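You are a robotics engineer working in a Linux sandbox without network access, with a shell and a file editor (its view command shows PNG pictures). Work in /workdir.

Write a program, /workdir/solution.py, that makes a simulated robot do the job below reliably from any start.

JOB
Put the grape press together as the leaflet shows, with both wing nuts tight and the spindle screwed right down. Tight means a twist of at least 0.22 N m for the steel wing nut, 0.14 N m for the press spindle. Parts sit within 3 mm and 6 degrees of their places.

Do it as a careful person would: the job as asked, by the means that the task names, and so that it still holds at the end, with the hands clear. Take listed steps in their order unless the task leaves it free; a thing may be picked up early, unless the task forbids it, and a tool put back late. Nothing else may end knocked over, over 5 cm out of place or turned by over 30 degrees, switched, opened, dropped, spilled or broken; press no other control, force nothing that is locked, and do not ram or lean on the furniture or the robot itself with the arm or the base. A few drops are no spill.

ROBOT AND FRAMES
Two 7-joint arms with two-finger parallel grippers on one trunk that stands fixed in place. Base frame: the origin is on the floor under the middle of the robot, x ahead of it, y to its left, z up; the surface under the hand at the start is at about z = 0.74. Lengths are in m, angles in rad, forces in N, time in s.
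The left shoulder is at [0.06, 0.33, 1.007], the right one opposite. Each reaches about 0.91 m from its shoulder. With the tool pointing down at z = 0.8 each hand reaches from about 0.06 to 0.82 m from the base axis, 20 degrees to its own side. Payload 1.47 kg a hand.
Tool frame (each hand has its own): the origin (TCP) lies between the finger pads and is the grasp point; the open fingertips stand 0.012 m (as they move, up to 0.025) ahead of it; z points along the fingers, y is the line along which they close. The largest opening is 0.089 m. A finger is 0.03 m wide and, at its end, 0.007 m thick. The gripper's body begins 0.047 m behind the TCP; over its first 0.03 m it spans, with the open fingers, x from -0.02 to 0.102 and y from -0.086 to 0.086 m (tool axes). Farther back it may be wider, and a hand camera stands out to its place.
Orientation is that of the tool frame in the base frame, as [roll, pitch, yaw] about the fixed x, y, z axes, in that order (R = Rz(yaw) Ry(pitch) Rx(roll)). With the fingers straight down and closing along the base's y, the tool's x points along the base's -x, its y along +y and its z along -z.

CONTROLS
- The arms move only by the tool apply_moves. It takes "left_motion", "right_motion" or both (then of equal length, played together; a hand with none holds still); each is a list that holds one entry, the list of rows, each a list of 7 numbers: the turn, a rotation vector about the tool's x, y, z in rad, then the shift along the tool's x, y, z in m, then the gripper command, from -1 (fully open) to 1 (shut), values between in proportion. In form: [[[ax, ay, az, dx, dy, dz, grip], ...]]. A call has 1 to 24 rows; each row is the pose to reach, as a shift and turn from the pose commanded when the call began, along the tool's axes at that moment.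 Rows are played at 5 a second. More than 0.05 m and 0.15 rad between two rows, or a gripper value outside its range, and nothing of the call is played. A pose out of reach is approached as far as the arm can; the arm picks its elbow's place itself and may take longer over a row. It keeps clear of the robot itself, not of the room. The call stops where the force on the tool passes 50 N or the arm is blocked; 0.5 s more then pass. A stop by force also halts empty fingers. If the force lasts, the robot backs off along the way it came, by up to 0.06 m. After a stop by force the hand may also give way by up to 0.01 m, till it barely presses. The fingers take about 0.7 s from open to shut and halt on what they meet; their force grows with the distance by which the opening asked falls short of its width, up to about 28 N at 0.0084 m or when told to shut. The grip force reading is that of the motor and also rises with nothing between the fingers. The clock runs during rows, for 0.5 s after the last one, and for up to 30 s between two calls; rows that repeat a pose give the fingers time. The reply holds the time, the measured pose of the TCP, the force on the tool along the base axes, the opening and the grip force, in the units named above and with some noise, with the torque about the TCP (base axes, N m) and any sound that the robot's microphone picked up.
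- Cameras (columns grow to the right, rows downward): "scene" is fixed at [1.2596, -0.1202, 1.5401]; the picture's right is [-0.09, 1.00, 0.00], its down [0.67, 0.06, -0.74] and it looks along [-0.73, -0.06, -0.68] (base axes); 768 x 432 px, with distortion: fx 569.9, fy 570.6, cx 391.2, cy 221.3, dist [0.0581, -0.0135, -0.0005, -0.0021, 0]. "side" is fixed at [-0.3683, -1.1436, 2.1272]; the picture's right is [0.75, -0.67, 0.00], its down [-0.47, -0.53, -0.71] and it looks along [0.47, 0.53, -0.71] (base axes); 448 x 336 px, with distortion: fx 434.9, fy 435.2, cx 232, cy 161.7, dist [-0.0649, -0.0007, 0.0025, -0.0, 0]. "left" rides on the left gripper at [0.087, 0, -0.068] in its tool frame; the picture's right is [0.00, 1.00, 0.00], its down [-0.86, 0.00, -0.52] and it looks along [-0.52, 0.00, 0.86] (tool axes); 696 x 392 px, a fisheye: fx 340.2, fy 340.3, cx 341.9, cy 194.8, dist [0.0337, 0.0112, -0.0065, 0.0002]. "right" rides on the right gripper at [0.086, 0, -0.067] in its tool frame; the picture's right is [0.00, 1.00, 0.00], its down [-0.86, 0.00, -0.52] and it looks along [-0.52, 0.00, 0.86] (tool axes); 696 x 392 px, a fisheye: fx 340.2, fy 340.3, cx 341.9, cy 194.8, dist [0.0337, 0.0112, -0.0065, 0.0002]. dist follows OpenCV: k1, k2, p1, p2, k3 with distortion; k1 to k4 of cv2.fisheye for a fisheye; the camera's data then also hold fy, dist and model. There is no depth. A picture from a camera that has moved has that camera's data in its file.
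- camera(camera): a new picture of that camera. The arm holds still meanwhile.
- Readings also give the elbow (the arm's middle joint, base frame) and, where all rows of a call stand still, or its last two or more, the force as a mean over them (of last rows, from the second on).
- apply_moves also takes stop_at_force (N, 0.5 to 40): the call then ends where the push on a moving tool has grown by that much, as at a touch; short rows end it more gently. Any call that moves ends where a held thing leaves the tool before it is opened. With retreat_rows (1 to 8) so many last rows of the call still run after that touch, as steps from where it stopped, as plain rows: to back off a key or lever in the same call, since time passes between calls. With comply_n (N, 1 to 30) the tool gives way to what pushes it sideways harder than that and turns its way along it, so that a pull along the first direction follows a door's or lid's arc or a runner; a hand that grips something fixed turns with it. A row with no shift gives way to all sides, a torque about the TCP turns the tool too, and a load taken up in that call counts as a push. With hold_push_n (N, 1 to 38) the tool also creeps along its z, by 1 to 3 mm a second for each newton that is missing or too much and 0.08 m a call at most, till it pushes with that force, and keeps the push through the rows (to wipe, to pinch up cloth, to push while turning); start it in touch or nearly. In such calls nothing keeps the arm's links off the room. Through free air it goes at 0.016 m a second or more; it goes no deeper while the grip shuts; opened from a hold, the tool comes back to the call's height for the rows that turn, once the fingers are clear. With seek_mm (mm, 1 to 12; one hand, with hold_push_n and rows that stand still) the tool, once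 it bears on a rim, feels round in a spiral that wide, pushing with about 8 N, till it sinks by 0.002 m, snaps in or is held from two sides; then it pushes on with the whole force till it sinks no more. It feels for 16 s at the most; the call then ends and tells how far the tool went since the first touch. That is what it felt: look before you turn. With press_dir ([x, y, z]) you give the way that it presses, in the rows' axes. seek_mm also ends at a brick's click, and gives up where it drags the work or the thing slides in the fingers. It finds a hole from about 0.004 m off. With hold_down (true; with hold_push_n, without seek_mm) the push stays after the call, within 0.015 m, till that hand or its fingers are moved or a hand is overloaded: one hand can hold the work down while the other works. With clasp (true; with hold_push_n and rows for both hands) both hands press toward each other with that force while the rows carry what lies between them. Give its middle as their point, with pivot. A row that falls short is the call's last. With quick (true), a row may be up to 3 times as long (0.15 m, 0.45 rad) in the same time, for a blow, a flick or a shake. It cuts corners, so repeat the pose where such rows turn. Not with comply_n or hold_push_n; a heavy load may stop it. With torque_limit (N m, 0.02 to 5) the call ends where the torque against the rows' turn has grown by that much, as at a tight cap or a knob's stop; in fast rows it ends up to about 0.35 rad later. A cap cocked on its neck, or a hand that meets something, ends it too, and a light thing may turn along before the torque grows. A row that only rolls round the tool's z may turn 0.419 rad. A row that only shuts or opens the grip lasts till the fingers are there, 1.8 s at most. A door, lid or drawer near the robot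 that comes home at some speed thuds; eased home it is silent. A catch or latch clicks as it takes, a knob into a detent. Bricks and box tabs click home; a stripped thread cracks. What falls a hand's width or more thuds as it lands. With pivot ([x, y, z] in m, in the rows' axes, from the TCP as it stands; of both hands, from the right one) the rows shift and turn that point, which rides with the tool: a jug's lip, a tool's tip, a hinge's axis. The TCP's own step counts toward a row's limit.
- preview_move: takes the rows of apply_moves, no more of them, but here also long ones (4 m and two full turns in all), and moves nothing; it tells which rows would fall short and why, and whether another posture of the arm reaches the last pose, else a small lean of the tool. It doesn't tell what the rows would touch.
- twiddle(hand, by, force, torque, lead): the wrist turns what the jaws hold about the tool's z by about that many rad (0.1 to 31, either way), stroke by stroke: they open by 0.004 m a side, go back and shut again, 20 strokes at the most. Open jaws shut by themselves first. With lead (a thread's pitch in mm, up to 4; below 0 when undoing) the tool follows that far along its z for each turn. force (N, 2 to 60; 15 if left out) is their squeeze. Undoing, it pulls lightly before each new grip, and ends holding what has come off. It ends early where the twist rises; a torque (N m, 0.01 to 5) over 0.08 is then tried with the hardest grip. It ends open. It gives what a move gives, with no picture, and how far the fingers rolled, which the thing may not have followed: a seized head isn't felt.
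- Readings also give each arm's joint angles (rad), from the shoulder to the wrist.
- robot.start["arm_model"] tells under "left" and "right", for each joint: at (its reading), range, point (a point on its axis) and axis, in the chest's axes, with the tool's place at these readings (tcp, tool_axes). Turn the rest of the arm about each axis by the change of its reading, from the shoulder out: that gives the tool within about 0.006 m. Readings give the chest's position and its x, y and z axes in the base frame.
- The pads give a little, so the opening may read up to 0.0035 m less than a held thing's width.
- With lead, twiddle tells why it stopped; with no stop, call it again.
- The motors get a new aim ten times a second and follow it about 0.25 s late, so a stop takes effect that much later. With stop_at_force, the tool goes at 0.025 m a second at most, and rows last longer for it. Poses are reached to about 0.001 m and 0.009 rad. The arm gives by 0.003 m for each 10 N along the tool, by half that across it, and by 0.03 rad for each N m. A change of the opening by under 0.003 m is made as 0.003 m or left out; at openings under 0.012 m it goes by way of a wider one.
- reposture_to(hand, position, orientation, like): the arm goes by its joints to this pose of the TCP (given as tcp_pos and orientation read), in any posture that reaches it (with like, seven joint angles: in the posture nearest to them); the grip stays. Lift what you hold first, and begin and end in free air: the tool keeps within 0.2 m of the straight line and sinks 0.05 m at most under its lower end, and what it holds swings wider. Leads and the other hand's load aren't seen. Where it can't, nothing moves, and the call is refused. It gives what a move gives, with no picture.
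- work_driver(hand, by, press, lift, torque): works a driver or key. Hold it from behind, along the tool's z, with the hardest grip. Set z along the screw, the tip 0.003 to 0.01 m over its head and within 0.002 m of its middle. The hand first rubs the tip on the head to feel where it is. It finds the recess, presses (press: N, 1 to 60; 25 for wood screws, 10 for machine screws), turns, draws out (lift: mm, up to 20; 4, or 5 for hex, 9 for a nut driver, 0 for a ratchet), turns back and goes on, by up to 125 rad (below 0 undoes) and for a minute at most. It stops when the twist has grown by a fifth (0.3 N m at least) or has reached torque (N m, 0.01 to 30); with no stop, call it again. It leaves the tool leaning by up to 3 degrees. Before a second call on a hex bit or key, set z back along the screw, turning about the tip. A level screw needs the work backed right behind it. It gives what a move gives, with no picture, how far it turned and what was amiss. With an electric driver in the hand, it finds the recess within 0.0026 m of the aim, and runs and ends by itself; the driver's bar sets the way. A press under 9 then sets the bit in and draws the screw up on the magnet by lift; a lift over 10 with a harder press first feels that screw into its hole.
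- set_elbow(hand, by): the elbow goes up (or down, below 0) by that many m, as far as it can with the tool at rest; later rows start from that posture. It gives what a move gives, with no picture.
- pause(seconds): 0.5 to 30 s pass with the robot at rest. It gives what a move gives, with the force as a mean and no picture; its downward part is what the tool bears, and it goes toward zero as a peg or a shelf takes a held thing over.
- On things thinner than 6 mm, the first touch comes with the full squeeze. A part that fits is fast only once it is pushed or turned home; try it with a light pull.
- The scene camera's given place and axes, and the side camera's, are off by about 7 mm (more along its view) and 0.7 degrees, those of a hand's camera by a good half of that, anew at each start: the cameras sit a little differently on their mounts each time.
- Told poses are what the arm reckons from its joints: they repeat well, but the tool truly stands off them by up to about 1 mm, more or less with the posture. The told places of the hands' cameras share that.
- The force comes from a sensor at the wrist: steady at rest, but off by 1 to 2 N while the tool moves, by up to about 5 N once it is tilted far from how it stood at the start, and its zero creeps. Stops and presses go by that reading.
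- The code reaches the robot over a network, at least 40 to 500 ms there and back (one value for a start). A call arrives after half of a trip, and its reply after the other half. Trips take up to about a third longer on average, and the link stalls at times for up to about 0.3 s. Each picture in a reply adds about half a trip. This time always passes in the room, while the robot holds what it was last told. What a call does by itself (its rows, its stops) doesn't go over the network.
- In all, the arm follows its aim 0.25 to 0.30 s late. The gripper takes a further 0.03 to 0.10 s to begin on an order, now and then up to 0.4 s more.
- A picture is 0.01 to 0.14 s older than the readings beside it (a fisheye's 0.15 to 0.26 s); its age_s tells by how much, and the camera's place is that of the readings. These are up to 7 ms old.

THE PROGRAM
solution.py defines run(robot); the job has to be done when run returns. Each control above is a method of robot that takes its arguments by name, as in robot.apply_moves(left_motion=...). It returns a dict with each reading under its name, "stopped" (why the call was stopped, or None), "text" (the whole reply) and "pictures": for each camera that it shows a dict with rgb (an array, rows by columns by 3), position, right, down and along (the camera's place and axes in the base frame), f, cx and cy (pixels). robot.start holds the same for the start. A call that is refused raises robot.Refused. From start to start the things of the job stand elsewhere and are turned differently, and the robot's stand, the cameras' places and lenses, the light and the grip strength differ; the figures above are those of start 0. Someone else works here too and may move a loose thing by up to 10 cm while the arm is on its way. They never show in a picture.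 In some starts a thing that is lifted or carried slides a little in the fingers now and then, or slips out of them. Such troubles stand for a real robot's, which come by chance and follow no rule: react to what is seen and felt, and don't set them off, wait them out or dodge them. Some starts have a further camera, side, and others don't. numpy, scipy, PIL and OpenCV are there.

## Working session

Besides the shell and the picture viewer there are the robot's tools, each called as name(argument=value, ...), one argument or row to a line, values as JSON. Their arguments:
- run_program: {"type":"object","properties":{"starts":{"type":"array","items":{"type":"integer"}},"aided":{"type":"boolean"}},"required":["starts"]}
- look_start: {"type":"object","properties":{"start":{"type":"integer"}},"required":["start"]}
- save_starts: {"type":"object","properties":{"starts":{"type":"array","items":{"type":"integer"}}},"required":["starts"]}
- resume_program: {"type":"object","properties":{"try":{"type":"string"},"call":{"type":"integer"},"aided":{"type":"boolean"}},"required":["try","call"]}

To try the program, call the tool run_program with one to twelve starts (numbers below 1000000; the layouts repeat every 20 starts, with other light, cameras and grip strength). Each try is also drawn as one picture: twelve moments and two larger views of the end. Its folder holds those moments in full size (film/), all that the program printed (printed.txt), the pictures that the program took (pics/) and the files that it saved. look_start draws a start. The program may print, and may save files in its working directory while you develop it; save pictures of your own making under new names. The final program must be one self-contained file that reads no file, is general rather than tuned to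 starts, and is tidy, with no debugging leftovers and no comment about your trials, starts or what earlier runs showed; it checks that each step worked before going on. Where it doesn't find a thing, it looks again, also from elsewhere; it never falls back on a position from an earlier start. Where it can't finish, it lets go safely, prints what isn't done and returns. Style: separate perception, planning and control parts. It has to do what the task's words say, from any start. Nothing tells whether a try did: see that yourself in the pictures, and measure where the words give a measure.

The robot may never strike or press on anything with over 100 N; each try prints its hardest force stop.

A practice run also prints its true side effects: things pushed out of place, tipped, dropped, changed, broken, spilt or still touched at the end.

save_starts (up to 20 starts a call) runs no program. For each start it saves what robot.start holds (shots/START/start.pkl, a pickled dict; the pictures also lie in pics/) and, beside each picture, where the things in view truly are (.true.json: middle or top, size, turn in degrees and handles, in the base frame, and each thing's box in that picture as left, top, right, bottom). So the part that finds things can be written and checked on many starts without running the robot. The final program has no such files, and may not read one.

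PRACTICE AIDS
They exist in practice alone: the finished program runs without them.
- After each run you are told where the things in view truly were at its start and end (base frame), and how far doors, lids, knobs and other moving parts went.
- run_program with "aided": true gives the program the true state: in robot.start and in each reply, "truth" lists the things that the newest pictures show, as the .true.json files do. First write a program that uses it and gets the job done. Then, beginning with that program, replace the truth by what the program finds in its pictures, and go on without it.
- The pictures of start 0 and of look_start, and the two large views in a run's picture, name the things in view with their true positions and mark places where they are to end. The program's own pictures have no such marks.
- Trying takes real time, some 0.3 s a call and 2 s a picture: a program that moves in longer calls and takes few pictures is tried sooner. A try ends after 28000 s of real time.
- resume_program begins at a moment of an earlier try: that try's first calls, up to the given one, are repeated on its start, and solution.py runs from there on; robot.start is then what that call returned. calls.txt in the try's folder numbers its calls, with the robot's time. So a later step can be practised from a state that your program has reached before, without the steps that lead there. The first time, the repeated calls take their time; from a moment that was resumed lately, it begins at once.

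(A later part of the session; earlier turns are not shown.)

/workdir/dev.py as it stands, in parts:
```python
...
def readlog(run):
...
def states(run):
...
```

```bash
cd /workdir && cat src/p6_job.py devtail.py fault.py
```

```text
# ======================================================================================================================
# The job
# ======================================================================================================================

ATTEMPTS = 30               # moves and recoveries that one part may take


class Job:
    """Finds the parts and fits them, step by step."""

    def __init__(self, robot):
        self.scene, self.steps, self.refused = Scene(), leaflet_steps(), robot.Refused
        self.hands = Hands([Arm(robot, side) for side in ("left", "right")], self.scene)
        self.planner = self.hands.planner
        self.thing = None

    def survey(self):
        """Finds all things, looking again from elsewhere for those that do not show, and sets the cameras' mounts."""
        scene, hands, views, missing = self.scene, self.hands, [], INVENTORY
        hands.make_ready()
        for offset in (np.zeros(3), np.array([0.1, 0.1, 0]), np.array([-0.1, -0.1, 0])):
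            views += hands.sweep(offset)
            if scene.of(BASE) or find_base(scene, views):
                missing = take_stock(scene, views, missing)
            if not missing:
                break
        if not scene.of(BASE):
            raise Trouble("the base is not to be seen")
        for arm in hands.arms[::-1]:
            views += hands.look_around(scene.base.frame[:3, 3] + Z * POCKET_MOUTH, arm)
        calibrate_each(scene, views)
        note("base", scene.base.frame[:3, 3], "%.4f" % yaw_of(scene.base.frame), [arm.mount.error for arm in hands.arms], "t", hands.arm.reply["time"])

    def assemble(self):
        for step in self.steps:
            while not all(seat.done for seat in step):
                self.fill(self.planner.hardest([seat for seat in step if not seat.done]))

    def fill(self, seat):
        """Works on a seat till its part sits there, and is tight if it has a thread."""
        troubled = False
        for _ in range(ATTEMPTS):
            try:
                if troubled:
                    troubled = self.recover(seat)
                elif seat.thing:
                    self.screw(seat)
                else:
                    self.advance(seat)
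            except (Trouble, self.refused) as trouble:
                note("TROUBLE", trouble, "call", self.hands.arm.robot.n)
                print("Trouble:", trouble)
                troubled = True
            if not troubled: snapshot(self)
            if seat.done:
                return
        raise Trouble("the %s could not be fitted" % seat.kind.name)

    def advance(self, seat):
        """Makes the next move that brings a part to the seat."""
        hands, things = self.hands, self.scene.loose(seat.kind)
        if not things:
            self.thing = None
            return self.search(seat.kind)
        move = self.planner.next_move(things, self.planner.goal(seat), seat.grips)
        doubtful = [thing for thing in ([move.thing] if move else things) if not thing.seen_close and (seat.thread or not move)]
        if doubtful:
            self.thing = doubtful[0]
            return self.locate(seat)
        if not move:
            shove = self.planner.shove(things)
            self.thing = shove.thing if shove else things[0]
            if not shove:
                self.planner.spent.clear()
                raise Trouble("no grip reaches the " + seat.kind.name)
            hands.shove(shove)
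            return self.locate(seat)
        self.thing = move.thing
        hands.take(move)
        if not move.final:
            return hands.set_down(move.goal)
        seat.started = seat.tight = False
        hands.insert(move.goal, seat)
        self.check_seated(seat)

    def check_seated(self, seat):
        if not self.see_seated(seat, [self.hands.look()], LIKELY):
            raise Trouble("the %s is not seen in its place" % seat.kind.name)

    def see_seated(self, seat, views, enough):
        """Enters the part as fitted if the views show it in the seat, or on its thread. Tells whether they do."""
        thing, place, thread = self.thing, self.scene.base.frame @ seat.place, seat.thread
        highest = thread.travel + 0.003 if thread else seat.drop + seat.mouth + 0.005
        rating, frame = Finder(self.scene.without(thing), views).on_axis(seat.kind, place, -0.002, highest, bool(thread))
        offset = inverse(place) @ frame
        note("    seated? %.2f" % rating, 1000 * offset[:3, 3], rotation_vector(offset))
        thing.fitted = rating > enough and seat.holds(offset, highest if thread else 0.0)
        if thing.fitted and thread:
            if not seat.thing:
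                seat.reckon(offset[2, 3])
            thing.frame = place @ shift(z=seat.height) @ turn(Z, yaw_of(offset))
            seat.done = seat.tight and (seat.height < 0.003 or seat.holds(offset))
        elif thing.fitted:
            thing.frame, seat.done = place, True
        seat.thing = thing if thing.fitted else None
        return thing.fitted

    def screw(self, seat):
        """Screws down the part that stands on the seat's thread, and sees that it is down."""
        hands, self.thing = self.hands, seat.thing
        for _ in range(3):
            before = seat.thing.frame
            hands.travel(hands.over(hands.wind_back(seat), HOVER))
            self.check_seated(seat)
            if seat.kind.distance(before, seat.thing.frame) < 0.003:
                break
        hands.screw(seat, hands.wind_back(seat))
        hands.move([hands.over(hands.arm.aim, rise) for rise in (CLEAR, HOVER, HOVER, HOVER)])
        self.check_seated(seat)
        if not seat.done:
            raise Trouble("the %s is not yet down and tight" % seat.kind.name)

    def recover(self, seat):
        """Frees the hand, and finds the part that it worked on anew."""
        self.hands.free()
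        if self.thing and self.thing.kind is seat.kind and not (self.thing.fitted and self.thing is not seat.thing):
            self.locate(seat)

    def locate(self, seat):
        """Finds the part at hand from close by; if it is not near where it was, it is lost and will be searched for."""
        scene, thing, place = self.scene, self.thing, self.scene.base.frame @ seat.place
        at_seat = apart(pose(thing.middle), place) < 0.05 + seat.kind.radius
        target = np.r_[thing.middle[:2], place[2, 3] if at_seat else TABLE + 0.02]
        views = self.hands.look_around(target)
        scene.things.remove(thing)
        follow_carriers(scene, views, target, scene.of(BASE) + scene.of(RACK))
        rating, frame = find_near(scene, views, thing)
        note("  located", thing.kind.name, "%.2f" % rating, frame[:3, 3], "up", frame[2, :3], "was", thing.frame[:3, 3], "t", self.hands.arm.reply["time"])
        scene.things.append(thing)
        thing.frame, thing.fitted, thing.seen_close, seat.thing = frame, False, True, None
        if not (at_seat and self.see_seated(seat, views, max(rating - 0.08, LIKELY))) and rating < LIKELY:
            scene.things.remove(thing)
            self.thing = None

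    def search(self, kind):
        """Looks over the whole table for a part that is lost."""
        if take_stock(self.scene, self.hands.sweep(np.zeros(3)), [kind]):
            raise Trouble("the %s is not to be seen" % kind.name)

    def finish(self):
        """Puts down what is held, takes the hands away and tells what is not done."""
        hands = self.hands
        for action in (hands.free, hands.park):
            try:
                action()
            except (Trouble, self.refused) as trouble:
                print("Trouble:", trouble)
        left = [seat.kind.name for step in self.steps for seat in step if not seat.done]
        print("Not done: " + ", ".join("%d x %s" % (left.count(name), name) for name in dict.fromkeys(left)) if left
              else "The press is put together.")


def run(robot):
    robot = Logged(robot)
    job = Job(robot)
    try:
        restore(job) if STATE else job.survey()
        snapshot(job)
        job.assemble()
    except (Trouble, robot.Refused) as trouble:
        print("Giving up:", trouble)
    job.finish()


# ---- dev only ----
import pickle as _pickle, time as _time, base64 as _b64, zlib as _zlib
np.set_printoptions(precision=3, suppress=True, linewidth=160)
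STATE = None
_log = open('notes.txt', 'w')
def note(*w): print(*w, file=_log); _log.flush()
class Logged:
    def __init__(s, robot):
        s.r = robot; s.Refused = robot.Refused; s.start = dict(robot.start); s.f = open('log.pkl', 'wb'); s.n = 0; s.t0 = _time.time()
        if STATE:
            s.n = STATE['call']
            for k, v in STATE['start'].items(): s.start.setdefault(k, v)
        s.dump('start', {}, s.start)
    def dump(s, name, kw, rep):
        rep = dict(rep)
        rep['pictures'] = {c: {k: v for k, v in p.items() if k != 'rgb'} for c, p in rep.get('pictures', {}).items()}
        rep['real'] = _time.time() - s.t0; rep['call'] = s.n
        _pickle.dump((name, kw, rep), s.f); s.f.flush()
    def __getattr__(s, name):
        def call(**kw):
            s.n += 1
            try: rep = getattr(s.r, name)(**kw)
            except s.Refused as e:
                s.dump(name, kw, {'refused': str(e)}); note('REFUSED', name, e); raise
            s.dump(name, kw, rep)
            odd = {k: v for k, v in rep.items() if k not in s.start and not any(w in k for w in ('joints allow', 'mean force', 'stops so far', 'taken', 'truth', 'every row', 'stopped in'))}
            if odd or rep.get('stopped'): note('  [%d] %s %s %s' % (s.n, name, (rep.get('stopped') or '')[:70], odd or ''))
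            return rep
        return call
_KINDS = {k.name: k for k in list(globals().values()) if isinstance(k, Kind)}
_states = open('states.pkl', 'wb')
def _plain(x):
    if isinstance(x, np.ndarray): return ('nd', x.tolist())
    if isinstance(x, (list, tuple)): return [_plain(v) for v in x]
    if isinstance(x, dict): return {k: _plain(v) for k, v in x.items()}
    return x.item() if isinstance(x, np.generic) else x
def _unplain(x):
    if isinstance(x, tuple): return np.array(x[1])
    if isinstance(x, list): return [_unplain(v) for v in x]
    if isinstance(x, dict): return {k: _unplain(v) for k, v in x.items()}
    return x
def snapshot(job):
    h = job.hands; r = h.arms[0].robot; T = h.scene.things
    _pickle.dump(_plain(dict(call=r.n, start={k: v for k, v in r.start.items() if k != 'pictures' and k != 'truth'}, ground=h.scene.ground,
        things=[(t.kind.name, t.frame, t.fitted) for t in T], close=[t.seen_close for t in T], busy=h.arm.side, failures=h.planner.spent,
        seats=[[T.index(s.thing) if s.thing in T else -1, s.tight, s.done, s.height, s.started] for st in job.steps for s in st],
        arms=[dict(error=a.mount.error, pairs=a.pairs, bias=a.bias, asked=a.asked_opening, aim=a.aim) for a in h.arms])), _states); _states.flush()
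def restore(job):
    h = job.hands; S = _unplain(STATE); h.scene.things = []; h.scene.ground = S['ground'].astype(np.float32); h.planner.spent = S['failures']
    for (n, f, done), c in zip(S['things'], S['close']): t = Thing(_KINDS[n], f); t.fitted = done; t.seen_close = c; h.scene.things.append(t)
    for s, (i, s.tight, s.done, s.height, s.started) in zip([s for st in job.steps for s in st], S['seats']): s.thing = h.scene.things[i] if i >= 0 else None
    for a, d in zip(h.arms, S['arms']):
        a.mount.error, a.pairs, a.bias, a.asked_opening, a.aim = d['error'], d['pairs'], d['bias'], d['asked'], d['aim']; a.tool = pose(a.bias) @ a.reading
        if a.side == S['busy']: h.arm = a
    for a in h.arms:
        if np.linalg.norm((a.aim - a.tool)[:3, 3]) > 0.004: print('DIVERGED', a.side, (a.aim - a.tool)[:3, 3]); a.aim = a.tool
import atexit as _atexit, resource as _res
_finish = Job.finish
def _finish_noted(self):
    _finish(self); u = _res.getrusage(_res.RUSAGE_SELF); note('END cpu %.0f s, rss %.0f MB' % (u.ru_utime + u.ru_stime, u.ru_maxrss / 1024))
Job.finish = _finish_noted
# dev only: the fingers open by chance, to practise the recoveries
_rng = np.random.default_rng()
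CHANCE = {'plate': .5, 'stave': .12, 'hoop': .45, 'collar': .33, 'yoke': .45, 'wing nut': .2, 'spindle': .25}
ATTEMPTS = 14
_take, _move, _travel = Hands.take, Hands.move, Hands.travel
def _drop(self, poses):
    self.doom = None; arm = self.arm; self.dropped[self.load.kind.name] = self.dropped.get(self.load.kind.name, 0) + 1
    arm.asked_opening = self.grip.width + 0.012; arm.play(poses)
    note('DROP', self.load.kind.name, 'at', (arm.tool @ self.load.frame)[:3, 3], 'call', arm.robot.n)
    arm.set_opening(0.0)
    raise Trouble("the %s slipped out of the fingers" % self.unload().kind.name)
def take(self, move):
    self.dropped = getattr(self, 'dropped', {}); self.doom = None; name = move.thing.kind.name
    _take(self, move)
    if _rng.random() < CHANCE[name] and self.dropped.get(name, 0) < 2:
        if _rng.random() < 0.35: _drop(self, [self.arm.aim] * 2)
        self.doom = _rng.random()
def move(self, poses, **options):
    poses = list(poses)
    if self.load and getattr(self, 'doom', None) is not None and len(poses) > 3:
        k = int(self.doom * (len(poses) - 3))
        if k and not _move(self, poses[:k]): return False
        _drop(self, poses[k:k + 2])
    return _move(self, poses, **options)
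Hands.take, Hands.move = take, move
def assemble(self):
    for step in self.steps:
        for _ in step:
            seat = self.planner.hardest([seat for seat in step if not seat.done])
            try: self.fill(seat)
            except Trouble as trouble:
                note('GAVE UP', trouble, 'call', self.hands.arm.robot.n); print('GAVE UP', trouble)
                if seat.kind in (YOKE,): return
                seat.done = True; self.hands.free()
                if self.thing in self.scene.things: self.thing.fitted = True
Job.assemble = assemble
```

```bash
cd /workdir && ls runs | tr '\n' ' '; echo; for d in runs/*; do if [ -f $d/notes.txt ]; then awk -v d=$(basename $d) '/^DROP/{skip=1} /^  take/{last=$0} /slipped out/{ if(!skip && $0 ~ /TROUBLE/) {print d, "|", $0, "|", substr(last,1,40), substr(last,length(last)-9)}; if ($0 ~ /TROUBLE/) skip=0 }' $d/notes.txt; fi; done
```

```text
002_start3 003_start0 004_start0 005_start0 006_start0 007_start1 007_start8 008_start0 009_start0 010_start0 011_start0 012_start0 013_start0 013_start20 014_start0 015_start0 016_start0 017_start0 018_start0 019_start0 020_start0 021_start0 022_start0 022_start1 022_start10 022_start11 022_start2 022_start3 022_start4 022_start5 022_start6 022_start7 022_start8 022_start9 023_start0 023_start1 023_start2 023_start3 024_start0 024_start1 024_start2 024_start3 025_start12 025_start13 025_start14 025_start15 026_start16 026_start17 026_start18 026_start19 027_start0 027_start16 027_start17 027_start2 028_start100 028_start101 028_start102 028_start103 028_start104 028_start105 028_start106 028_start107 029_start121 029_start127 029_start128 029_start129 029_start130 029_start131 029_start136 029_start137 
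024_start2 | TROUBLE the wing nut slipped out of the fingers call 288 |   take wing nut left grip 4 cost 5.6 rat 7 call 285
025_start12 | TROUBLE the spindle slipped out of the fingers call 573 |   take spindle left grip 0 cost 1.8 rati 2 call 570
025_start12 | TROUBLE the spindle slipped out of the fingers call 593 |   take spindle left grip 0 cost 2.0 rati 1 call 588
025_start13 | TROUBLE the yoke slipped out of the fingers call 263 |   take yoke left grip 0 cost 0.2 rating  6 call 259
026_start19 | TROUBLE the spindle slipped out of the fingers call 135 |   take spindle right grip False cost 8.1 2 call 130
027_start16 | TROUBLE the collar slipped out of the fingers call 78 |   take collar right grip 0 cost 0.3 rati .3 call 74
028_start102 | TROUBLE the wing nut slipped out of the fingers call 298 |   take wing nut right grip 4 cost 5.2 ra 0 call 294
028_start105 | TROUBLE the collar slipped out of the fingers call 245 |   take collar right grip 0 cost 0.5 rati 2 call 241
029_start121 | TROUBLE the collar slipped out of the fingers call 436 |   take collar right grip 1 cost 1.7 rati 2 call 433
029_start121 | TROUBLE the yoke slipped out of the fingers call 526 |   take yoke right grip 0 cost 0.2 rating 3 call 516
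029_start121 | TROUBLE the yoke slipped out of the fingers call 541 |   take yoke right grip 0 cost 0.3 rating 3 call 537
029_start121 | TROUBLE the yoke slipped out of the fingers call 556 |   take yoke right grip 0 cost 0.3 rating 3 call 552
029_start121 | TROUBLE the yoke slipped out of the fingers call 571 |   take yoke right grip 0 cost 0.3 rating 3 call 567
029_start121 | TROUBLE the yoke slipped out of the fingers call 586 |   take yoke right grip 0 cost 0.3 rating 3 call 582
029_start121 | TROUBLE the yoke slipped out of the fingers call 601 |   take yoke right grip 0 cost 0.3 rating 3 call 597
029_start127 | TROUBLE the stave slipped out of the fingers call 269 |   take stave left grip 0 cost 0.2 rating 5 call 266
029_start127 | TROUBLE the wing nut slipped out of the fingers call 708 |   take wing nut left grip 4 cost 6.0 rat 1 call 704
029_start128 | TROUBLE the collar slipped out of the fingers call 651 |   take collar right grip 0 cost 0.3 rati 2 call 647
029_start128 | TROUBLE the wing nut slipped out of the fingers call 757 |   take wing nut right grip 4 cost 5.9 ra 0 call 753
029_start130 | TROUBLE the stave slipped out of the fingers call 325 |   take stave right grip 12 cost 7.4 rati 2 call 321
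029_start136 | TROUBLE the wing nut slipped out of the fingers call 614 |   take wing nut right grip 4 cost 5.3 ra 3 call 610
```

```bash
cd /workdir; cat dev.py; cat t45.py
```

```text
"""dev helpers: loads the src parts into this namespace"""
import glob, json, pickle, os, sys, time
from PIL import Image, ImageDraw
for _f in sorted(glob.glob('/workdir/src/p*.py')):
    exec(compile(open(_f).read(), _f, 'exec'))
def note(*w): print(*w)
np.set_printoptions(precision=4, suppress=True, linewidth=160)
def br(a,g=0.7): return (255*(np.asarray(a)/255.)**g).astype(np.uint8)
def sheet(ims,cols,path='v/a.png'):
    ims=[Image.fromarray(i) if isinstance(i,np.ndarray) else i for i in ims]
    w=max(i.width for i in ims);h=max(i.height for i in ims)
    W=Image.new('RGB',(w*cols,h*((len(ims)+cols-1)//cols)))
    for k,i in enumerate(ims): W.paste(i,((k%cols)*w,(k//cols)*h))
    W.save(path)
def picture(path):
    path=path.replace('.png','').replace('.json','')
    d=json.load(open(path+'.json')); d['rgb']=np.array(Image.open(path+'.png').convert('RGB')); return d
def draw(view,bodies,k=3,size=None,g=0.7,pad=12,dots=True):
    uv=[view.project(carry(b.seen_frame(view),b.outline(view)[0])) for b in bodies]
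    allp=np.concatenate(uv)
    if len(allp)==0: allp=np.array([[0,0],[695,391]])
    lo=(allp.min(0)-pad).astype(int); hi=(allp.max(0)+pad).astype(int)
    if size:
        c=(lo+hi)/2; h=int(max(hi-lo)/2); lo=(c-h).astype(int); hi=lo+2*h; k=size/(2*h)
    im=Image.fromarray(br(view.rgb,g)).crop((*lo,*hi)); im=im.resize((int(round(im.width*k)),int(round(im.height*k))),Image.BICUBIC); d=ImageDraw.Draw(im)
    if dots:
      for i,p in enumerate(uv):
        for u,v in (p-lo+0.5)*k: d.rectangle((u-0.5,v-0.5,u+0.5,v+0.5),fill=[(0,255,0),(0,255,255),(255,255,0),(255,0,255)][i%4])
    return im
def energy(solids,frames_views,step=0.0015):
    "sum of edge contrast on the model's outline"
    tot=0;n=0
    for frame,v in frames_views:
        b=Body(solids,frame,np.ones(6),step=step); P,T=b.outline(v)
        if not len(P): continue
        P=carry(frame,P);T=T@frame[:3,:3].T
        a=v.project(P); nn=unit(v.project(P+1e-4*T)-a)[:,::-1]*(1,-1)
        ch=(v.read(v.tone,(a+nn*0.7)[None])-v.read(v.tone,(a-nn*0.7)[None]))[0]
        m=ch.mean(-1); c=np.sqrt(m**2+3*np.sum((ch-m[:,None])**2,-1))
        tot+=np.sum(c/(c+0.3)); n+=len(c)
    return tot/max(n,1)
def tune(make,dims,frames_views,span=0.002,rounds=2,keys=None):
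    "coordinate search of dimensions"
    dims=dict(dims)
    for r in range(rounds):
        for k in keys or dims:
            xs=dims[k]+np.linspace(-span,span,9)/(1+2*r)
            e=np.array([energy(make(**{**dims,k:x}),frames_views) for x in xs]); i=int(e.argmax())
            x=xs[i]
            if 0<i<8: x+=(xs[1]-xs[0])*0.5*(e[i-1]-e[i+1])/(e[i-1]-2*e[i]+e[i+1])
            dims[k]=round(float(x),5)
    return dims
def readlog(run):
    out=[]; f=open(f'{run}/log.pkl','rb')
    while True:
        try: out.append(pickle.load(f))
        except EOFError: break
    files=sorted(glob.glob(f'{run}/pics/*.png'),key=lambda p:int(os.path.basename(p).split('_')[0]))
    by={}
    for p in files: by.setdefault(p.split('_')[-1][:-4],[]).append(p)
    for name,kw,rep in out:
        for c,p in rep.get('pictures',{}).items(): p['file']=by[c].pop(0) if by.get(c) else None
    return out
def logviews(run,mounts=None,sel=None):
    "list of (call index, side, View)"
    mounts=mounts or {'left':Mount(),'right':Mount()}; out=[]; last=None
    for i,(name,kw,rep) in enumerate(readlog(run)):
        if 'left_tcp_pos' in rep: last=rep
        for c,p in rep.get('pictures',{}).items():
            if c in mounts and (sel is None or i in sel):
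                p=dict(p); p['rgb']=np.array(Image.open(p['file']).convert('RGB'))
                tool=pose(last[c+'_tcp_pos'],Rotation.from_euler('xyz',last[c+'_orientation']).as_matrix())
                v=View(p,mounts[c],tool,placed(finger_screens(last[c+'_width']),tool)); v.opening=last[c+'_width']; v.call=i; v.side=c; out.append(v)
    return out
def logviews(run,mounts=None,sel=None,cam=None):
    "Views of a run; view.tool from the camera's place"
    mounts=mounts or {'left':Mount(),'right':Mount()}; out=[]; last=None
    L=readlog(run)
    files=sorted(glob.glob(f'{run}/pics/*.png'),key=lambda p:int(os.path.basename(p).split('_')[0]))
    for c in ('left','right'):
        ps=[r['pictures'][c] for n,k,r in L if c in r.get('pictures',{})]; fs=[f for f in files if f.endswith(c+'.png')]
        for p,f in zip(ps[::-1],fs[::-1]): p['file']=f
    for i,(name,kw,rep) in enumerate(L):
        if 'left_tcp_pos' in rep: last=rep
        for c,p in rep.get('pictures',{}).items():
            call=rep.get('call',i)
            if c in mounts and (sel is None or call in sel) and p.get('file'):
                p=dict(p); p['rgb']=np.array(Image.open(p['file']).convert('RGB'))
                tool=pose(last[c+'_tcp_pos'],Rotation.from_euler('xyz',last[c+'_orientation']).as_matrix())
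                v=View(p,mounts[c],tool,[]); v.reading=tool
                if cam: v.tool=v.told@inverse(cam[c])
                v.screens=placed(finger_screens(last[c+'_width']),v.tool); v.opening=last[c+'_width']; v.call=call; v.side=c; out.append(v)
    return out
def states(run):
    f=open(f'{run}/states.pkl','rb'); st=[]
    def un(x):
        if isinstance(x,tuple): return np.array(x[1])
        if isinstance(x,list): return [un(v) for v in x]
        if isinstance(x,dict): return {k:un(v) for k,v in x.items()}
        return x
    while True:
        try: st.append(un(pickle.load(f)))
        except EOFError: return st
KINDS={k.name:k for k in list(globals().values()) if isinstance(k,Kind)}
def loadrun(run,sel=None,state=-1):
    "scene and views, calibrated as in the run's state"
    S=states(run)[state]; M={};cam={}
    for h,d in zip(('left','right'),S['arms']):
        M[h]=Mount(); M[h].error=d['error']; a=object.__new__(Arm); a.pairs=d['pairs']; cam[h]=a.camera_on_tool()
    sc=Scene(); sc.ground=S['ground'].astype(np.float32)
    for n,f,done in S['things']: t=Thing(KINDS[n],f); t.fitted=done; sc.things.append(t)
    return sc,logviews(run,M,sel,cam)
def truth(n):
    T={}
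    for f in glob.glob(f'/workdir/shots/{n%20}/pics/*.true.json'):
        for t in json.load(open(f))['things']: T[(t['name'],tuple(t['centre']))]=t
    return list(T.values())
def survey(n,run='022'):
    "views by side, tool poses as the program would have them"
    M={'left':Mount(),'right':Mount()}; S=states(f'runs/{run}_start{n}')[0]; cam={}
    for h,d in zip(('left','right'),S['arms']):
        a=object.__new__(Arm); a.pairs=d['pairs']; cam[h]=a.camera_on_tool()
    V=[v for v in logviews(f'runs/{run}_start{n}',M,None,cam) if 0<v.call<=S['call']]
    return M,V
def calsurvey(n):
    M,V=survey(n); f,e=pickle.load(open(f'/workdir/v/cal{n}.pkl','rb'))
    for h in M: M[h].error=e[h]
    return f,M,V
def overlay(view,things,k=1,g=0.7):
    im=Image.fromarray(br(view.rgb,g)); im=im.resize((int(im.width*k),int(im.height*k)),Image.BICUBIC); d=ImageDraw.Draw(im)
    for i,t in enumerate(things):
        p=view.project(visible_edges(placed(t.kind.solids,t.frame),view.eye,0.004,view.screens)[0])
        for u,v in (p[view.inside(p)]+0.5)*k: d.point((u,v),fill=[(0,255,0),(0,255,255),(255,255,0),(255,0,255)][i%4])
    return im
def loadscene(n):
    sc=Scene(); sc.things=[Thing(KINDS[k],f) for k,f in pickle.load(open(f'/workdir/v/scene{n}.pkl','rb'))]; return sc
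def closeup(V,kind,frame,count=3,size=200,dots=True,screens=()):
    pts=carry(frame,kind.core); vs=sorted([v for v in V if v.inside(v.project(pts),10).all() and not any(s.hides(pts,v.eye).any() for s in v.screens)],key=lambda v:np.linalg.norm(v.eye-pts.mean(0)))[:count]
    return [draw(v,[Body(kind.solids,frame,np.ones(6),screens=screens)],size=size,dots=dots) for v in vs]+[Image.new('RGB',(size,size))]*(count-len(vs))
"offline plans from random rests"
from t44 import *
rng=np.random.default_rng(0)
R=lambda *ts: __import__('functools').reduce(np.matmul,ts)[:3,:3]
POSES={'stave':[turn(X,math.pi/2),turn(X,math.pi/2)@turn(Z,math.pi/2),UPRIGHT],'collar':[turn(X,math.pi/2)@turn(Z,.13),turn(X,math.pi)],
 'wing nut':[r for r in NUT.rests]+[turn(X,math.pi)],'spindle':[turn(X,math.pi/2),turn(X,math.pi)],'plate':[UPRIGHT,turn(X,math.pi/2+.58)],'hoop':[UPRIGHT,turn(X,math.pi)],'yoke':[UPRIGHT,turn(X,math.pi/2),turn(X,math.pi)]}
def trial(kind,rest):
    n=int(rng.integers(20)); sc=scene_of(n); seat=fit_all(sc,kind); P=Planner(arms_of(n if os.path.exists(f'shots/{n}') else 0),sc)
    L=sc.loose(kind); t=L[rng.integers(len(L))]
    for o in L:
        if o is not t and (kind is not STAVE or rng.random()<.5): sc.things.remove(o)
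    while True:
        s=rng.uniform(0,1)**2; p=(t.middle*(1-s)+sc.base.middle*s)[:2]+rng.normal(0,.04,2); f=shift(*p)@resting(kind,R(turn(Z,rng.uniform(0,7)),rest))
        if Obstacles([x for x in sc.things if x is not t]).room(f,kind.bounds[None],.01)>.001 and apart(f,sc.base.frame)>.09: break
    t.frame=f
    for o in sc.loose(kind):
        if o is not t: o.fitted=True
    return n,sc,seat,P,t
if __name__=='__main__':
 for name in sys.argv[2:] or POSES:
  name,_,only=name.partition(':'); kind=KINDS[name]
  for i,rest in enumerate(POSES[name]):
    if only and str(i) not in only: continue
    out=[]; t0=time.time()
    for k in range(int(sys.argv[1])):
        n,sc,seat,P,t=trial(kind,rest); f=t.frame; w=chain(P,sc,seat,5)
        if 'NONE' in w or 'LOOP' in w:
            w+='[n%d at %s az %.0f room %.0f takes %d]'%(n,carry(f,kind.middle)[:2].round(2),np.degrees(math.atan2(f[1,2],f[0,2])),1000*P.obstacles(t).room(f,kind.bounds[None],.1),len(P.takes(kind,f,P.obstacles(t))))
            pickle.dump((n,[(x.kind.name,f if x is t else x.frame,x.fitted) for x in sc.things]),open(f'v/none_{name[:3]}{i}_{k}.pkl','wb'))
        out.append(w)
    print(name,i,'%.0fs'%(time.time()-t0),' | '.join(out),flush=True)
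```

```bash
cd /workdir && grep -n "call 704" runs/029_start127/notes.txt | head -1; awk '/call 704/{p=1} p' runs/029_start127/notes.txt | cut -c1-170 | head -40; echo ------; awk '/DROP spindle/{p=1} p' runs/029_start136/notes.txt | cut -c1-170 | head -50
```

```text
257:  take wing nut left grip 4 cost 6.0 rating 0.62 moved [ 1.937 -3.939  0.   ] t 1850.2 j3 2.1 call 704
  take wing nut left grip 4 cost 6.0 rating 0.62 moved [ 1.937 -3.939  0.   ] t 1850.2 j3 2.1 call 704
    pinch gap -0.0006 width 0.0472 [ 0.57 -0.28 -0.61]
  [708] apply_moves stopped in row 9 (left hand): the held thing left the tool; the comman 
TROUBLE the wing nut slipped out of the fingers call 708
    re-park right [-0.632  0.216  1.265  2.101 -0.251  0.984  0.19 ]
  located wing nut 0.45 [ 0.468 -0.052  0.74 ] up [ 0. -0.  1.] was [ 0.474 -0.065  0.784] t 1888.5
  take wing nut left grip 0 cost 0.0 rating 0.56 moved [0.074 0.797 0.   ] t 1905.7 j3 0.6 call 725
    pinch gap -0.0002 width 0.0040 [ 0.16 -0.04 -0.58]
  [730] apply_moves  {'heard': 'thud'}
DROP wing nut at [0.626 0.106 0.933] call 730
  [731] apply_moves  {'heard': 'thud, thud, thud, thud'}
TROUBLE the wing nut slipped out of the fingers call 731
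  carrier base 0.45 [ 0.369 -0.466  0.   ]
  located wing nut 0.23 [0.676 0.104 0.74 ] up [-0.  0.  1.] was [0.626 0.106 0.933] t 1936.4
    seated? 0.05 [-0.247 -0.066 11.474] [-0.     0.     2.843]
  shove wing nut [0.   0.08 0.  ] gap -0.0012
  carrier base 0.37 [-0.431  0.241  0.   ]
  located wing nut 0.35 [0.659 0.052 0.83 ] up [0.85  0.133 0.51 ] was [0.677 0.059 0.867] t 2002.2
TROUBLE no grip reaches the wing nut call 755
  carrier base 0.39 [0.44  0.103 0.   ]
  located wing nut 0.24 [0.679 0.001 0.796] up [ 0.92  -0.154 -0.361] was [0.659 0.052 0.83 ] t 2044.2
    seated? 0.05 [ 1.028 -0.525 10.885] [ 0.    -0.     2.457]
  stock wing nut 0.40 [ 0.622 -0.096  0.742] -1.56 [0.565 0.809 0.159]
GAVE UP the wing nut could not be fitted call 801
  carrier base 0.39 [-0.557  0.053 -0.   ]
------
DROP spindle at [ 0.513 -0.019  0.95 ] call 773
TROUBLE the spindle slipped out of the fingers call 774
  located spindle 0.47 [0.529 0.07  0.744] up [0.24  0.963 0.123] was [ 0.513 -0.019  0.95 ] t 1998.4
TROUBLE no grip reaches the spindle call 785
  carrier rack 0.57 [0.405 1.441 0.   ]
  located spindle 0.46 [0.527 0.068 0.75 ] up [-0.  1.  0.] was [0.529 0.07  0.744] t 2047.8
  shove spindle [ 0.01  -0.023  0.   ] gap -0.0008
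  carrier rack 0.62 [-0.314  0.498  0.   ]
  located spindle 0.46 [0.524 0.059 0.75 ] up [-0.  1.  0.] was [0.536 0.045 0.75 ] t 2112.7
  shove spindle [-0.074  0.031  0.   ] gap 0.0000
  [814] apply_moves stopped in row 6 (right hand): the force on the tool changed by as muc 
  located spindle 0.49 [0.512 0.052 0.743] up [0.267 0.955 0.129] was [0.45  0.089 0.75 ] t 2177.5
  shove spindle [ 0.01  -0.023  0.   ] gap -0.0004
  carrier base 0.49 [0.764 0.866 0.   ]
  located spindle 0.54 [0.51  0.027 0.75 ] up [0. 1. 0.] was [0.522 0.029 0.743] t 2240.9
  [843] apply_moves stopped in row 23 (right hand): the force on the tool passed its limit 
TROUBLE the right arm did not get through call 843
  located spindle 0.49 [0.511 0.03  0.75 ] up [ 0.  1. -0.] was [0.51  0.027 0.75 ] t 2296.6
  shove spindle [ 0.046 -0.019  0.   ] gap 0.0002
  carrier base 0.35 [-17.323  19.703  -0.   ]
  carrier rack 0.56 [0.05  2.312 0.   ]
  located spindle 0.46 [0.553 0.012 0.744] up [0.166 0.982 0.089] was [0.558 0.011 0.75 ] t 2351.9
TROUBLE no grip reaches the spindle call 866
  carrier base 0.39 [0.218 0.236 0.   ]
  carrier rack 0.60 [0.859 0.394 0.   ]
  located spindle 0.49 [0.554 0.012 0.75 ] up [0. 1. 0.] was [0.553 0.012 0.744] t 2399.5
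TROUBLE no grip reaches the spindle call 876
GAVE UP the spindle could not be fitted call 876
END cpu 528 s, rss 648 MB
```

View /workdir/start0/pics/000_scene.png

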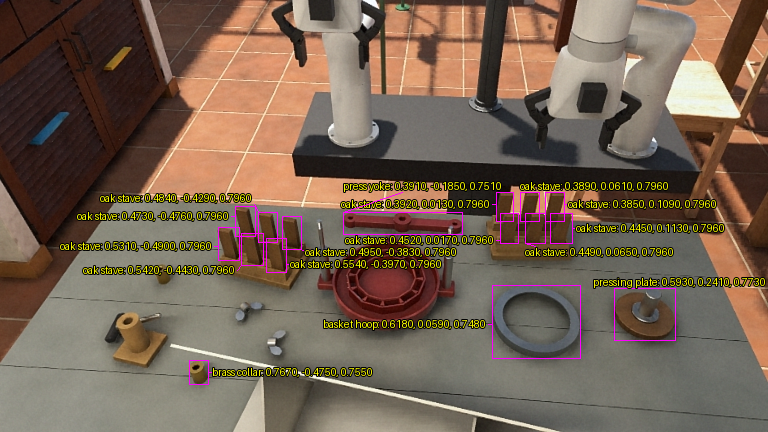

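```bash
cd /workdir && cat t32.py | head -30; cat > t52.py <<'E'
from dev import *
L=readlog('runs/029_start136')
for n,k,r in L:
    if 836<=r['call']<=846 and 'right_tcp_pos' in r:
        print(r['call'],n,len(k.get('right_motion',[[]])[0]),np.array(r['right_tcp_pos']),np.array(r['right_orientation']),np.array(r['right_wrist_force']),np.array(r['right_ft_torque']),r['right_width'],np.array(r['right_joint angles']),r['right_elbow'],(r['stopped'] or '')[:200])
S=states('runs/029_start136')
for s in S[-6:]:
    print(s['call'],[(n,f[:3,3].round(3)) for n,f,d in s['things'] if n in('base','rack','spindle','leaflet','stand')])
E
python3 t52.py
```

```text
from dev import *
def at(run,call):
    "scene as of the last state before the call, and the view of that call"
    st=states(run); k=max(i for i,s in enumerate(st) if s['call']<call); sc,V=loadrun(run,range(call,call+3),k); return sc,V[0]
def camcalls(run,a,b): return [r['call'] for n,k,r in readlog(run) if n=='camera' and a<=r['call']<=b]
if __name__=='__main__':
  ims=[]
  for n,c in ((1,235),(1,247),(1,260),(0,238),(2,323),(3,282)):
    run=f'runs/024_start{n}'; sc,v=at(run,camcalls(run,c+1,c+9)[0]); ims.append(overlay(v,[sc.base],1))
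  sheet(ims,2)
  ims=[]
  for n,c in ((0,431),(0,448),(2,323),(3,421),(3,282),(2,302)):
    run=f'runs/024_start{n}'; sc,v=at(run,c); t=min(sc.loose(NUT),key=lambda t:apart(t.frame,v.tool)); r,f=find_closely(sc,v,t)
    ims+=[draw(v,[Body(NUT.solids,f,RESTING)],size=300,dots=d,pad=25) for d in (0,1)]
  sheet(ims,4,'v/b.png')
837 apply_moves 0 [ 0.4001 -0.5499  1.0805] [-3.138  0.002 -0.004] [ 0.5 -0.5 -0.2] [ 0.08  0.07 -0.01] 0.0 [-0.494 -0.248 -0.07   1.972 -0.014  1.419 -0.557] [0.04, -0.3231, 1.3039] 
839 apply_moves 0 [ 0.4001 -0.5499  1.0805] [-3.138  0.    -0.004] [ 0.5 -0.5 -0.1] [ 0.07  0.08 -0.02] 0.0 [-0.494 -0.248 -0.07   1.972 -0.014  1.419 -0.557] [0.04, -0.3231, 1.3039] 
841 apply_moves 0 [ 0.4001 -0.5499  1.0805] [-3.138  0.    -0.004] [ 0.4 -0.4 -0.1] [ 0.06  0.07 -0.02] 0.0 [-0.494 -0.248 -0.07   1.972 -0.014  1.419 -0.557] [0.04, -0.3231, 1.3039] 
842 reposture_to 0 [ 0.4002 -0.5498  1.0805] [-3.138  0.    -0.002] [ 0.4 -0.5  0. ] [ 0.07  0.06 -0.01] 0.0 [-0.494 -0.248 -0.07   1.972 -0.014  1.419 -0.557] [0.04, -0.3231, 1.3039] 
843 apply_moves 24 [ 0.5651 -0.0128  0.8836] [-3.095 -0.858 -0.327] [ -1.7 -10.1   6. ] [ 0.45 -0.14  0.05] 0.0412 [-1.3   -0.846  1.916  2.145 -0.01   0.232  1.248] [0.0459, -0.0939, 1.188] stopped in row 23 (right hand): the force on the tool passed its limit at 51 N (the readings are from after the stop); the commanded pose is now the measured one
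844 apply_moves 1 [ 0.5584 -0.0063  0.9086] [-3.124 -0.85  -0.302] [-10.9  -3.3   0.5] [ 0.06 -0.01 -0.09] 0.0316 [-1.248 -0.801  1.864  2.128 -0.026  0.312  1.215] [0.0371, -0.1041, 1.2] 
845 apply_moves 12 [0.558  0.0019 1.0801] [ 3.124  0.004 -0.276] [ 0.4 -0.3 -0.2] [ 0.05  0.06 -0.01] 0.0288 [-2.042 -0.644  2.222  1.016  0.489  1.695  0.625] [0.1892, -0.169, 1.2221] 
846 reposture_to 0 [ 0.4005 -0.5503  1.08  ] [ 3.139 -0.004  0.004] [ 0.4 -0.4  0.3] [ 0.06  0.06 -0.01] 0.0288 [-0.552 -0.25  -0.019  1.979 -0.003  1.41  -0.572] [0.0411, -0.3199, 1.3039] 
808 [('base', array([ 0.573, -0.151,  0.74 ])), ('rack', array([ 0.536, -0.38 ,  0.74 ])), ('rack', array([0.634, 0.1  , 0.74 ])), ('stand', array([ 0.651, -0.586,  0.74 ])), ('leaflet', array([ 0.757, -0.115,  0.74 ])), ('spindle', array([0.524, 0.059, 0.75 ]))]
824 [('base', array([ 0.573, -0.151,  0.74 ])), ('rack', array([ 0.536, -0.38 ,  0.74 ])), ('rack', array([0.634, 0.1  , 0.74 ])), ('stand', array([ 0.651, -0.586,  0.74 ])), ('leaflet', array([ 0.757, -0.115,  0.74 ])), ('spindle', array([0.512, 0.052, 0.743]))]
840 [('base', array([ 0.574, -0.15 ,  0.74 ])), ('rack', array([ 0.536, -0.38 ,  0.74 ])), ('rack', array([0.634, 0.1  , 0.74 ])), ('stand', array([ 0.651, -0.586,  0.74 ])), ('leaflet', array([ 0.757, -0.115,  0.74 ])), ('spindle', array([0.51 , 0.027, 0.75 ]))]
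853 [('base', array([ 0.574, -0.15 ,  0.74 ])), ('rack', array([ 0.536, -0.38 ,  0.74 ])), ('rack', array([0.634, 0.1  , 0.74 ])), ('stand', array([ 0.651, -0.586,  0.74 ])), ('leaflet', array([ 0.757, -0.115,  0.74 ])), ('spindle', array([0.511, 0.03 , 0.75 ]))]
866 [('base', array([ 0.557, -0.131,  0.74 ])), ('rack', array([ 0.536, -0.38 ,  0.74 ])), ('rack', array([0.634, 0.103, 0.74 ])), ('stand', array([ 0.651, -0.586,  0.74 ])), ('leaflet', array([ 0.757, -0.115,  0.74 ])), ('spindle', array([0.553, 0.012, 0.744]))]
876 [('base', array([ 0.557, -0.13 ,  0.74 ])), ('rack', array([ 0.536, -0.38 ,  0.74 ])), ('rack', array([0.635, 0.103, 0.74 ])), ('stand', array([ 0.651, -0.586,  0.74 ])), ('leaflet', array([ 0.757, -0.115,  0.74 ])), ('spindle', array([0.554, 0.012, 0.75 ]))]
```

```bash
cd /workdir && cat > t53.py <<'E'
from dev import *
for run,c in (('024_start2',288),('025_start12',573),('025_start12',593),('025_start13',263),('026_start19',135),('027_start16',78),('028_start102',298),('028_start105',245),('029_start121',436),('029_start127',269),('029_start127',708),('029_start128',651),('029_start128',757),('029_start130',325),('029_start136',614)):
    L=[(n,k,r) for n,k,r in readlog('runs/'+run) if c-6<=r['call']<=c and n=='apply_moves']
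    side='left' if 'left_motion' in L[-1][1] else 'right'
    k=max(i for i,(n,kw,r) in enumerate(L) if kw[side+'_motion'][0][0][6]==1 and (i==0 or L[i-1][1][side+'_motion'][0][0][6]<1)) if any(kw[side+'_motion'][0][0][6]<1 for n,kw,r in L) else 0
    p0=np.array(L[k][2][side+'_tcp_pos']); p1=np.array(L[-1][2][side+'_tcp_pos'])
    print(run,c,'moved',(1000*(p1-p0)).round(),'dt %.1f'%(L[-1][2]['time']-L[k][2]['time']),[round(r[side+'_width'],4) for n,kw,r in L[k:]],(L[-1][2]['stopped'] or '')[:60],L[-1][2].get('heard'))
E
python3 t53.py; awk '/DROP stave/{p=1} p' runs/029_start127/notes.txt | cut -c1-150 | grep -v "in hand\|base 0\|lowered\|seated" | sed -n 1,70p
```

```text
DROP stave at [0.595 0.098 0.936] call 127
TROUBLE the stave slipped out of the fingers call 128
  located stave 0.55 [0.553 0.15  0.74 ] up [-0.  0.  1.] was [0.595 0.098 0.936] t 343.3
  carrier rack 0.48 [-0.198 -0.319  0.   ]
  take stave right grip 1 cost 0.5 rating 0.43 moved [0. 0. 0.] t 360.0 j3 0.6 call 143
    pinch gap -0.0001 width 0.0099 [-0.28 -0.19  0.36]
TROUBLE the stave is not seen in its place call 152
  located stave 0.45 [ 0.681 -0.014  0.769] up [-0.007 -0.003  1.   ] was [ 0.68  -0.015  0.77 ] t 399.5
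  carrier rack 0.65 [ 0.629 -0.137  0.   ]
  take stave left grip 0 cost 1.2 rating 0.67 moved [0. 0. 0.] t 419.2 j3 0.6 call 165
    pinch gap -0.0004 width 0.0099 [ 0.17 -0.18  0.14]
  take stave right grip 0 cost 0.6 rating 0.75 moved [-0.639  0.083 -0.   ] t 450.2 j3 0.6 call 179
    pinch gap -0.0010 width 0.0099 [-0.19 -0.1   0.18]
  carrier rack 0.54 [-0.166 -0.693 -0.   ]
  take stave left grip 0 cost 0.7 rating 0.38 moved [0. 0. 0.] t 478.1 j3 0.5 call 192
    pinch gap -0.0001 width 0.0099 [ 0.45 -0.1   0.19]
  carrier rack 0.54 [-0.718 -0.419 -0.   ]
  take stave right grip 0 cost 1.9 rating 0.43 moved [0. 0. 0.] t 507.4 j3 0.3 call 205
    pinch gap 0.0000 width 0.0099 [-0.35 -0.04  0.41]
  [211] apply_moves stopped in row 14 (right hand): the force on the tool changed by as mu 
  [212] apply_moves  {'the right tool went since the first touch': [0.0002, 0.0007, -0.0005]}
    sought gap 0.0000 [-1.37 -0.08  4.7 ]
  carrier rack 0.47 [-0.309  0.066 -0.   ]
  take stave left grip 0 cost 2.0 rating 0.40 moved [0. 0. 0.] t 553.8 j3 0.4 call 219
    pinch gap -0.0001 width 0.0099 [ 0.06 -0.2   0.12]
  carrier rack 0.50 [1.05  0.536 0.   ]
  take stave left grip 1 cost 1.3 rating 0.47 moved [0. 0. 0.] t 578.2 j3 0.9 call 230
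    pinch gap -0.0005 width 0.0099 [ 0.09 -0.08  0.16]
TROUBLE the stave is not seen in its place call 239
  located stave 0.52 [ 0.61  -0.055  0.769] up [ 0.003 -0.004  1.   ] was [ 0.61  -0.056  0.771] t 619.1
    re-park right [-0.255  0.846  1.19   1.288 -0.771  1.491 -1.707]
  carrier rack 0.49 [-0.247  0.634  0.   ]
  take stave right grip 1 cost 1.2 rating 0.56 moved [0. 0. 0.] t 640.2 j3 0.6 call 253
    pinch gap -0.0000 width 0.0099 [-0.08 -0.16  0.63]
  [259] apply_moves stopped in row 19 (right hand): the force on the tool changed by as mu 
  carrier rack 0.47 [ 0.42  -0.546  0.   ]
  take stave left grip 0 cost 0.2 rating 0.38 moved [0. 0. 0.] t 667.5 j3 0.5 call 266
    pinch gap 0.0001 width 0.0099 [ 0.01 -0.37  0.19]
TROUBLE the stave slipped out of the fingers call 269
  carrier rack 0.38 [-0.593  0.497  0.   ]
  located stave 0.45 [0.522 0.246 0.776] up [0.    0.003 1.   ] was [0.522 0.245 0.783] t 694.4
  take stave left grip 0 cost 0.2 rating 0.38 moved [0.875 1.633 0.   ] t 703.2 j3 0.3 call 280
    pinch gap -0.0003 width 0.0000 [ 0.01 -0.43  0.25]
TROUBLE the fingers did not get hold of the stave call 282
  carrier rack 0.37 [-0.037 -0.04   0.   ]
  located stave 0.47 [0.522 0.246 0.769] up [-0.002  0.01   1.   ] was [0.523 0.247 0.776] t 729.0
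  carrier rack 0.54 [-0.808  0.039 -0.   ]
  take stave right grip 0 cost 0.3 rating 0.37 moved [0. 0. 0.] t 744.5 j3 0.3 call 295
    pinch gap -0.0007 width 0.0099 [-0.32 -0.39  0.24]
  take stave left grip 0 cost 1.0 rating 0.32 moved [-0.568 -3.321  0.   ] t 773.1 j3 0.3 call 308
    pinch gap -0.0008 width 0.0000 [-0.05 -0.17 -0.01]
TROUBLE the fingers did not get hold of the stave call 310
  carrier rack 0.39 [ 0.176 -0.014  0.   ]
  located stave 0.50 [0.522 0.244 0.762] up [0.027 0.024 0.999] was [0.521 0.242 0.769] t 793.9
  take stave left grip 0 cost 0.9 rating 0.42 moved [ 1.863  3.21  -0.   ] t 802.8 j3 0.1 call 320
    pinch gap -0.0002 width 0.0099 [-0.04 -0.25  0.32]
DROP stave at [0.523 0.247 0.797] call 324
TROUBLE the stave slipped out of the fingers call 325
  carrier rack 0.39 [-0.798  0.105  0.   ]
  located stave 0.51 [0.447 0.218 0.759] up [ 0.522 -0.849  0.081] was [0.523 0.247 0.797] t 831.8
  carrier rack 0.50 [-0.233  0.101 -0.   ]
  take stave right grip 0 cost 1.0 rating 0.57 moved [0. 0. 0.] t 848.3 j3 0.2 call 338
    pinch gap -0.0001 width 0.0099 [-0.32 -0.25  0.46]
  carrier rack 0.44 [-0.075 -0.291  0.   ]
  take stave right grip 0 cost 0.8 rating 0.54 moved [0. 0. 0.] t 870.1 j3 0.2 call 349
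    pinch gap 0.0003 width 0.0099 [-0.37 -0.37  0.48]
  [355] apply_moves stopped in row 14 (right hand): the force on the tool changed by as mu 
  [356] apply_moves  {'the right tool went since the first touch': [0.0007, 0.0006, -0.0003]}
    sought gap 0.0001 [-1.23 -0.85  4.81]
TROUBLE no grip reaches the stave call 359Traceback (most recent call last):
  File "/workdir/t53.py", line 5, in <module>
    k=max(i for i,(n,kw,r) in enumerate(L) if kw[side+'_motion'][0][0][6]==1 and (i==0 or L[i-1][1][side+'_motion'][0][0][6]<1)) if any(kw[side+'_motion'][0][0][6]<1 for n,kw,r in L) else 0
                                                                                                                                    ~~~^^^^^^^^^^^^^^^^^^^^^^^^^^^^^^^^^^^^^^^^^^^^^^^
  File "/workdir/t53.py", line 5, in <genexpr>
    k=max(i for i,(n,kw,r) in enumerate(L) if kw[side+'_motion'][0][0][6]==1 and (i==0 or L[i-1][1][side+'_motion'][0][0][6]<1)) if any(kw[side+'_motion'][0][0][6]<1 for n,kw,r in L) else 0
                                                                                                                                        ~~^^^^^^^^^^^^^^^^
KeyError: 'left_motion'
```

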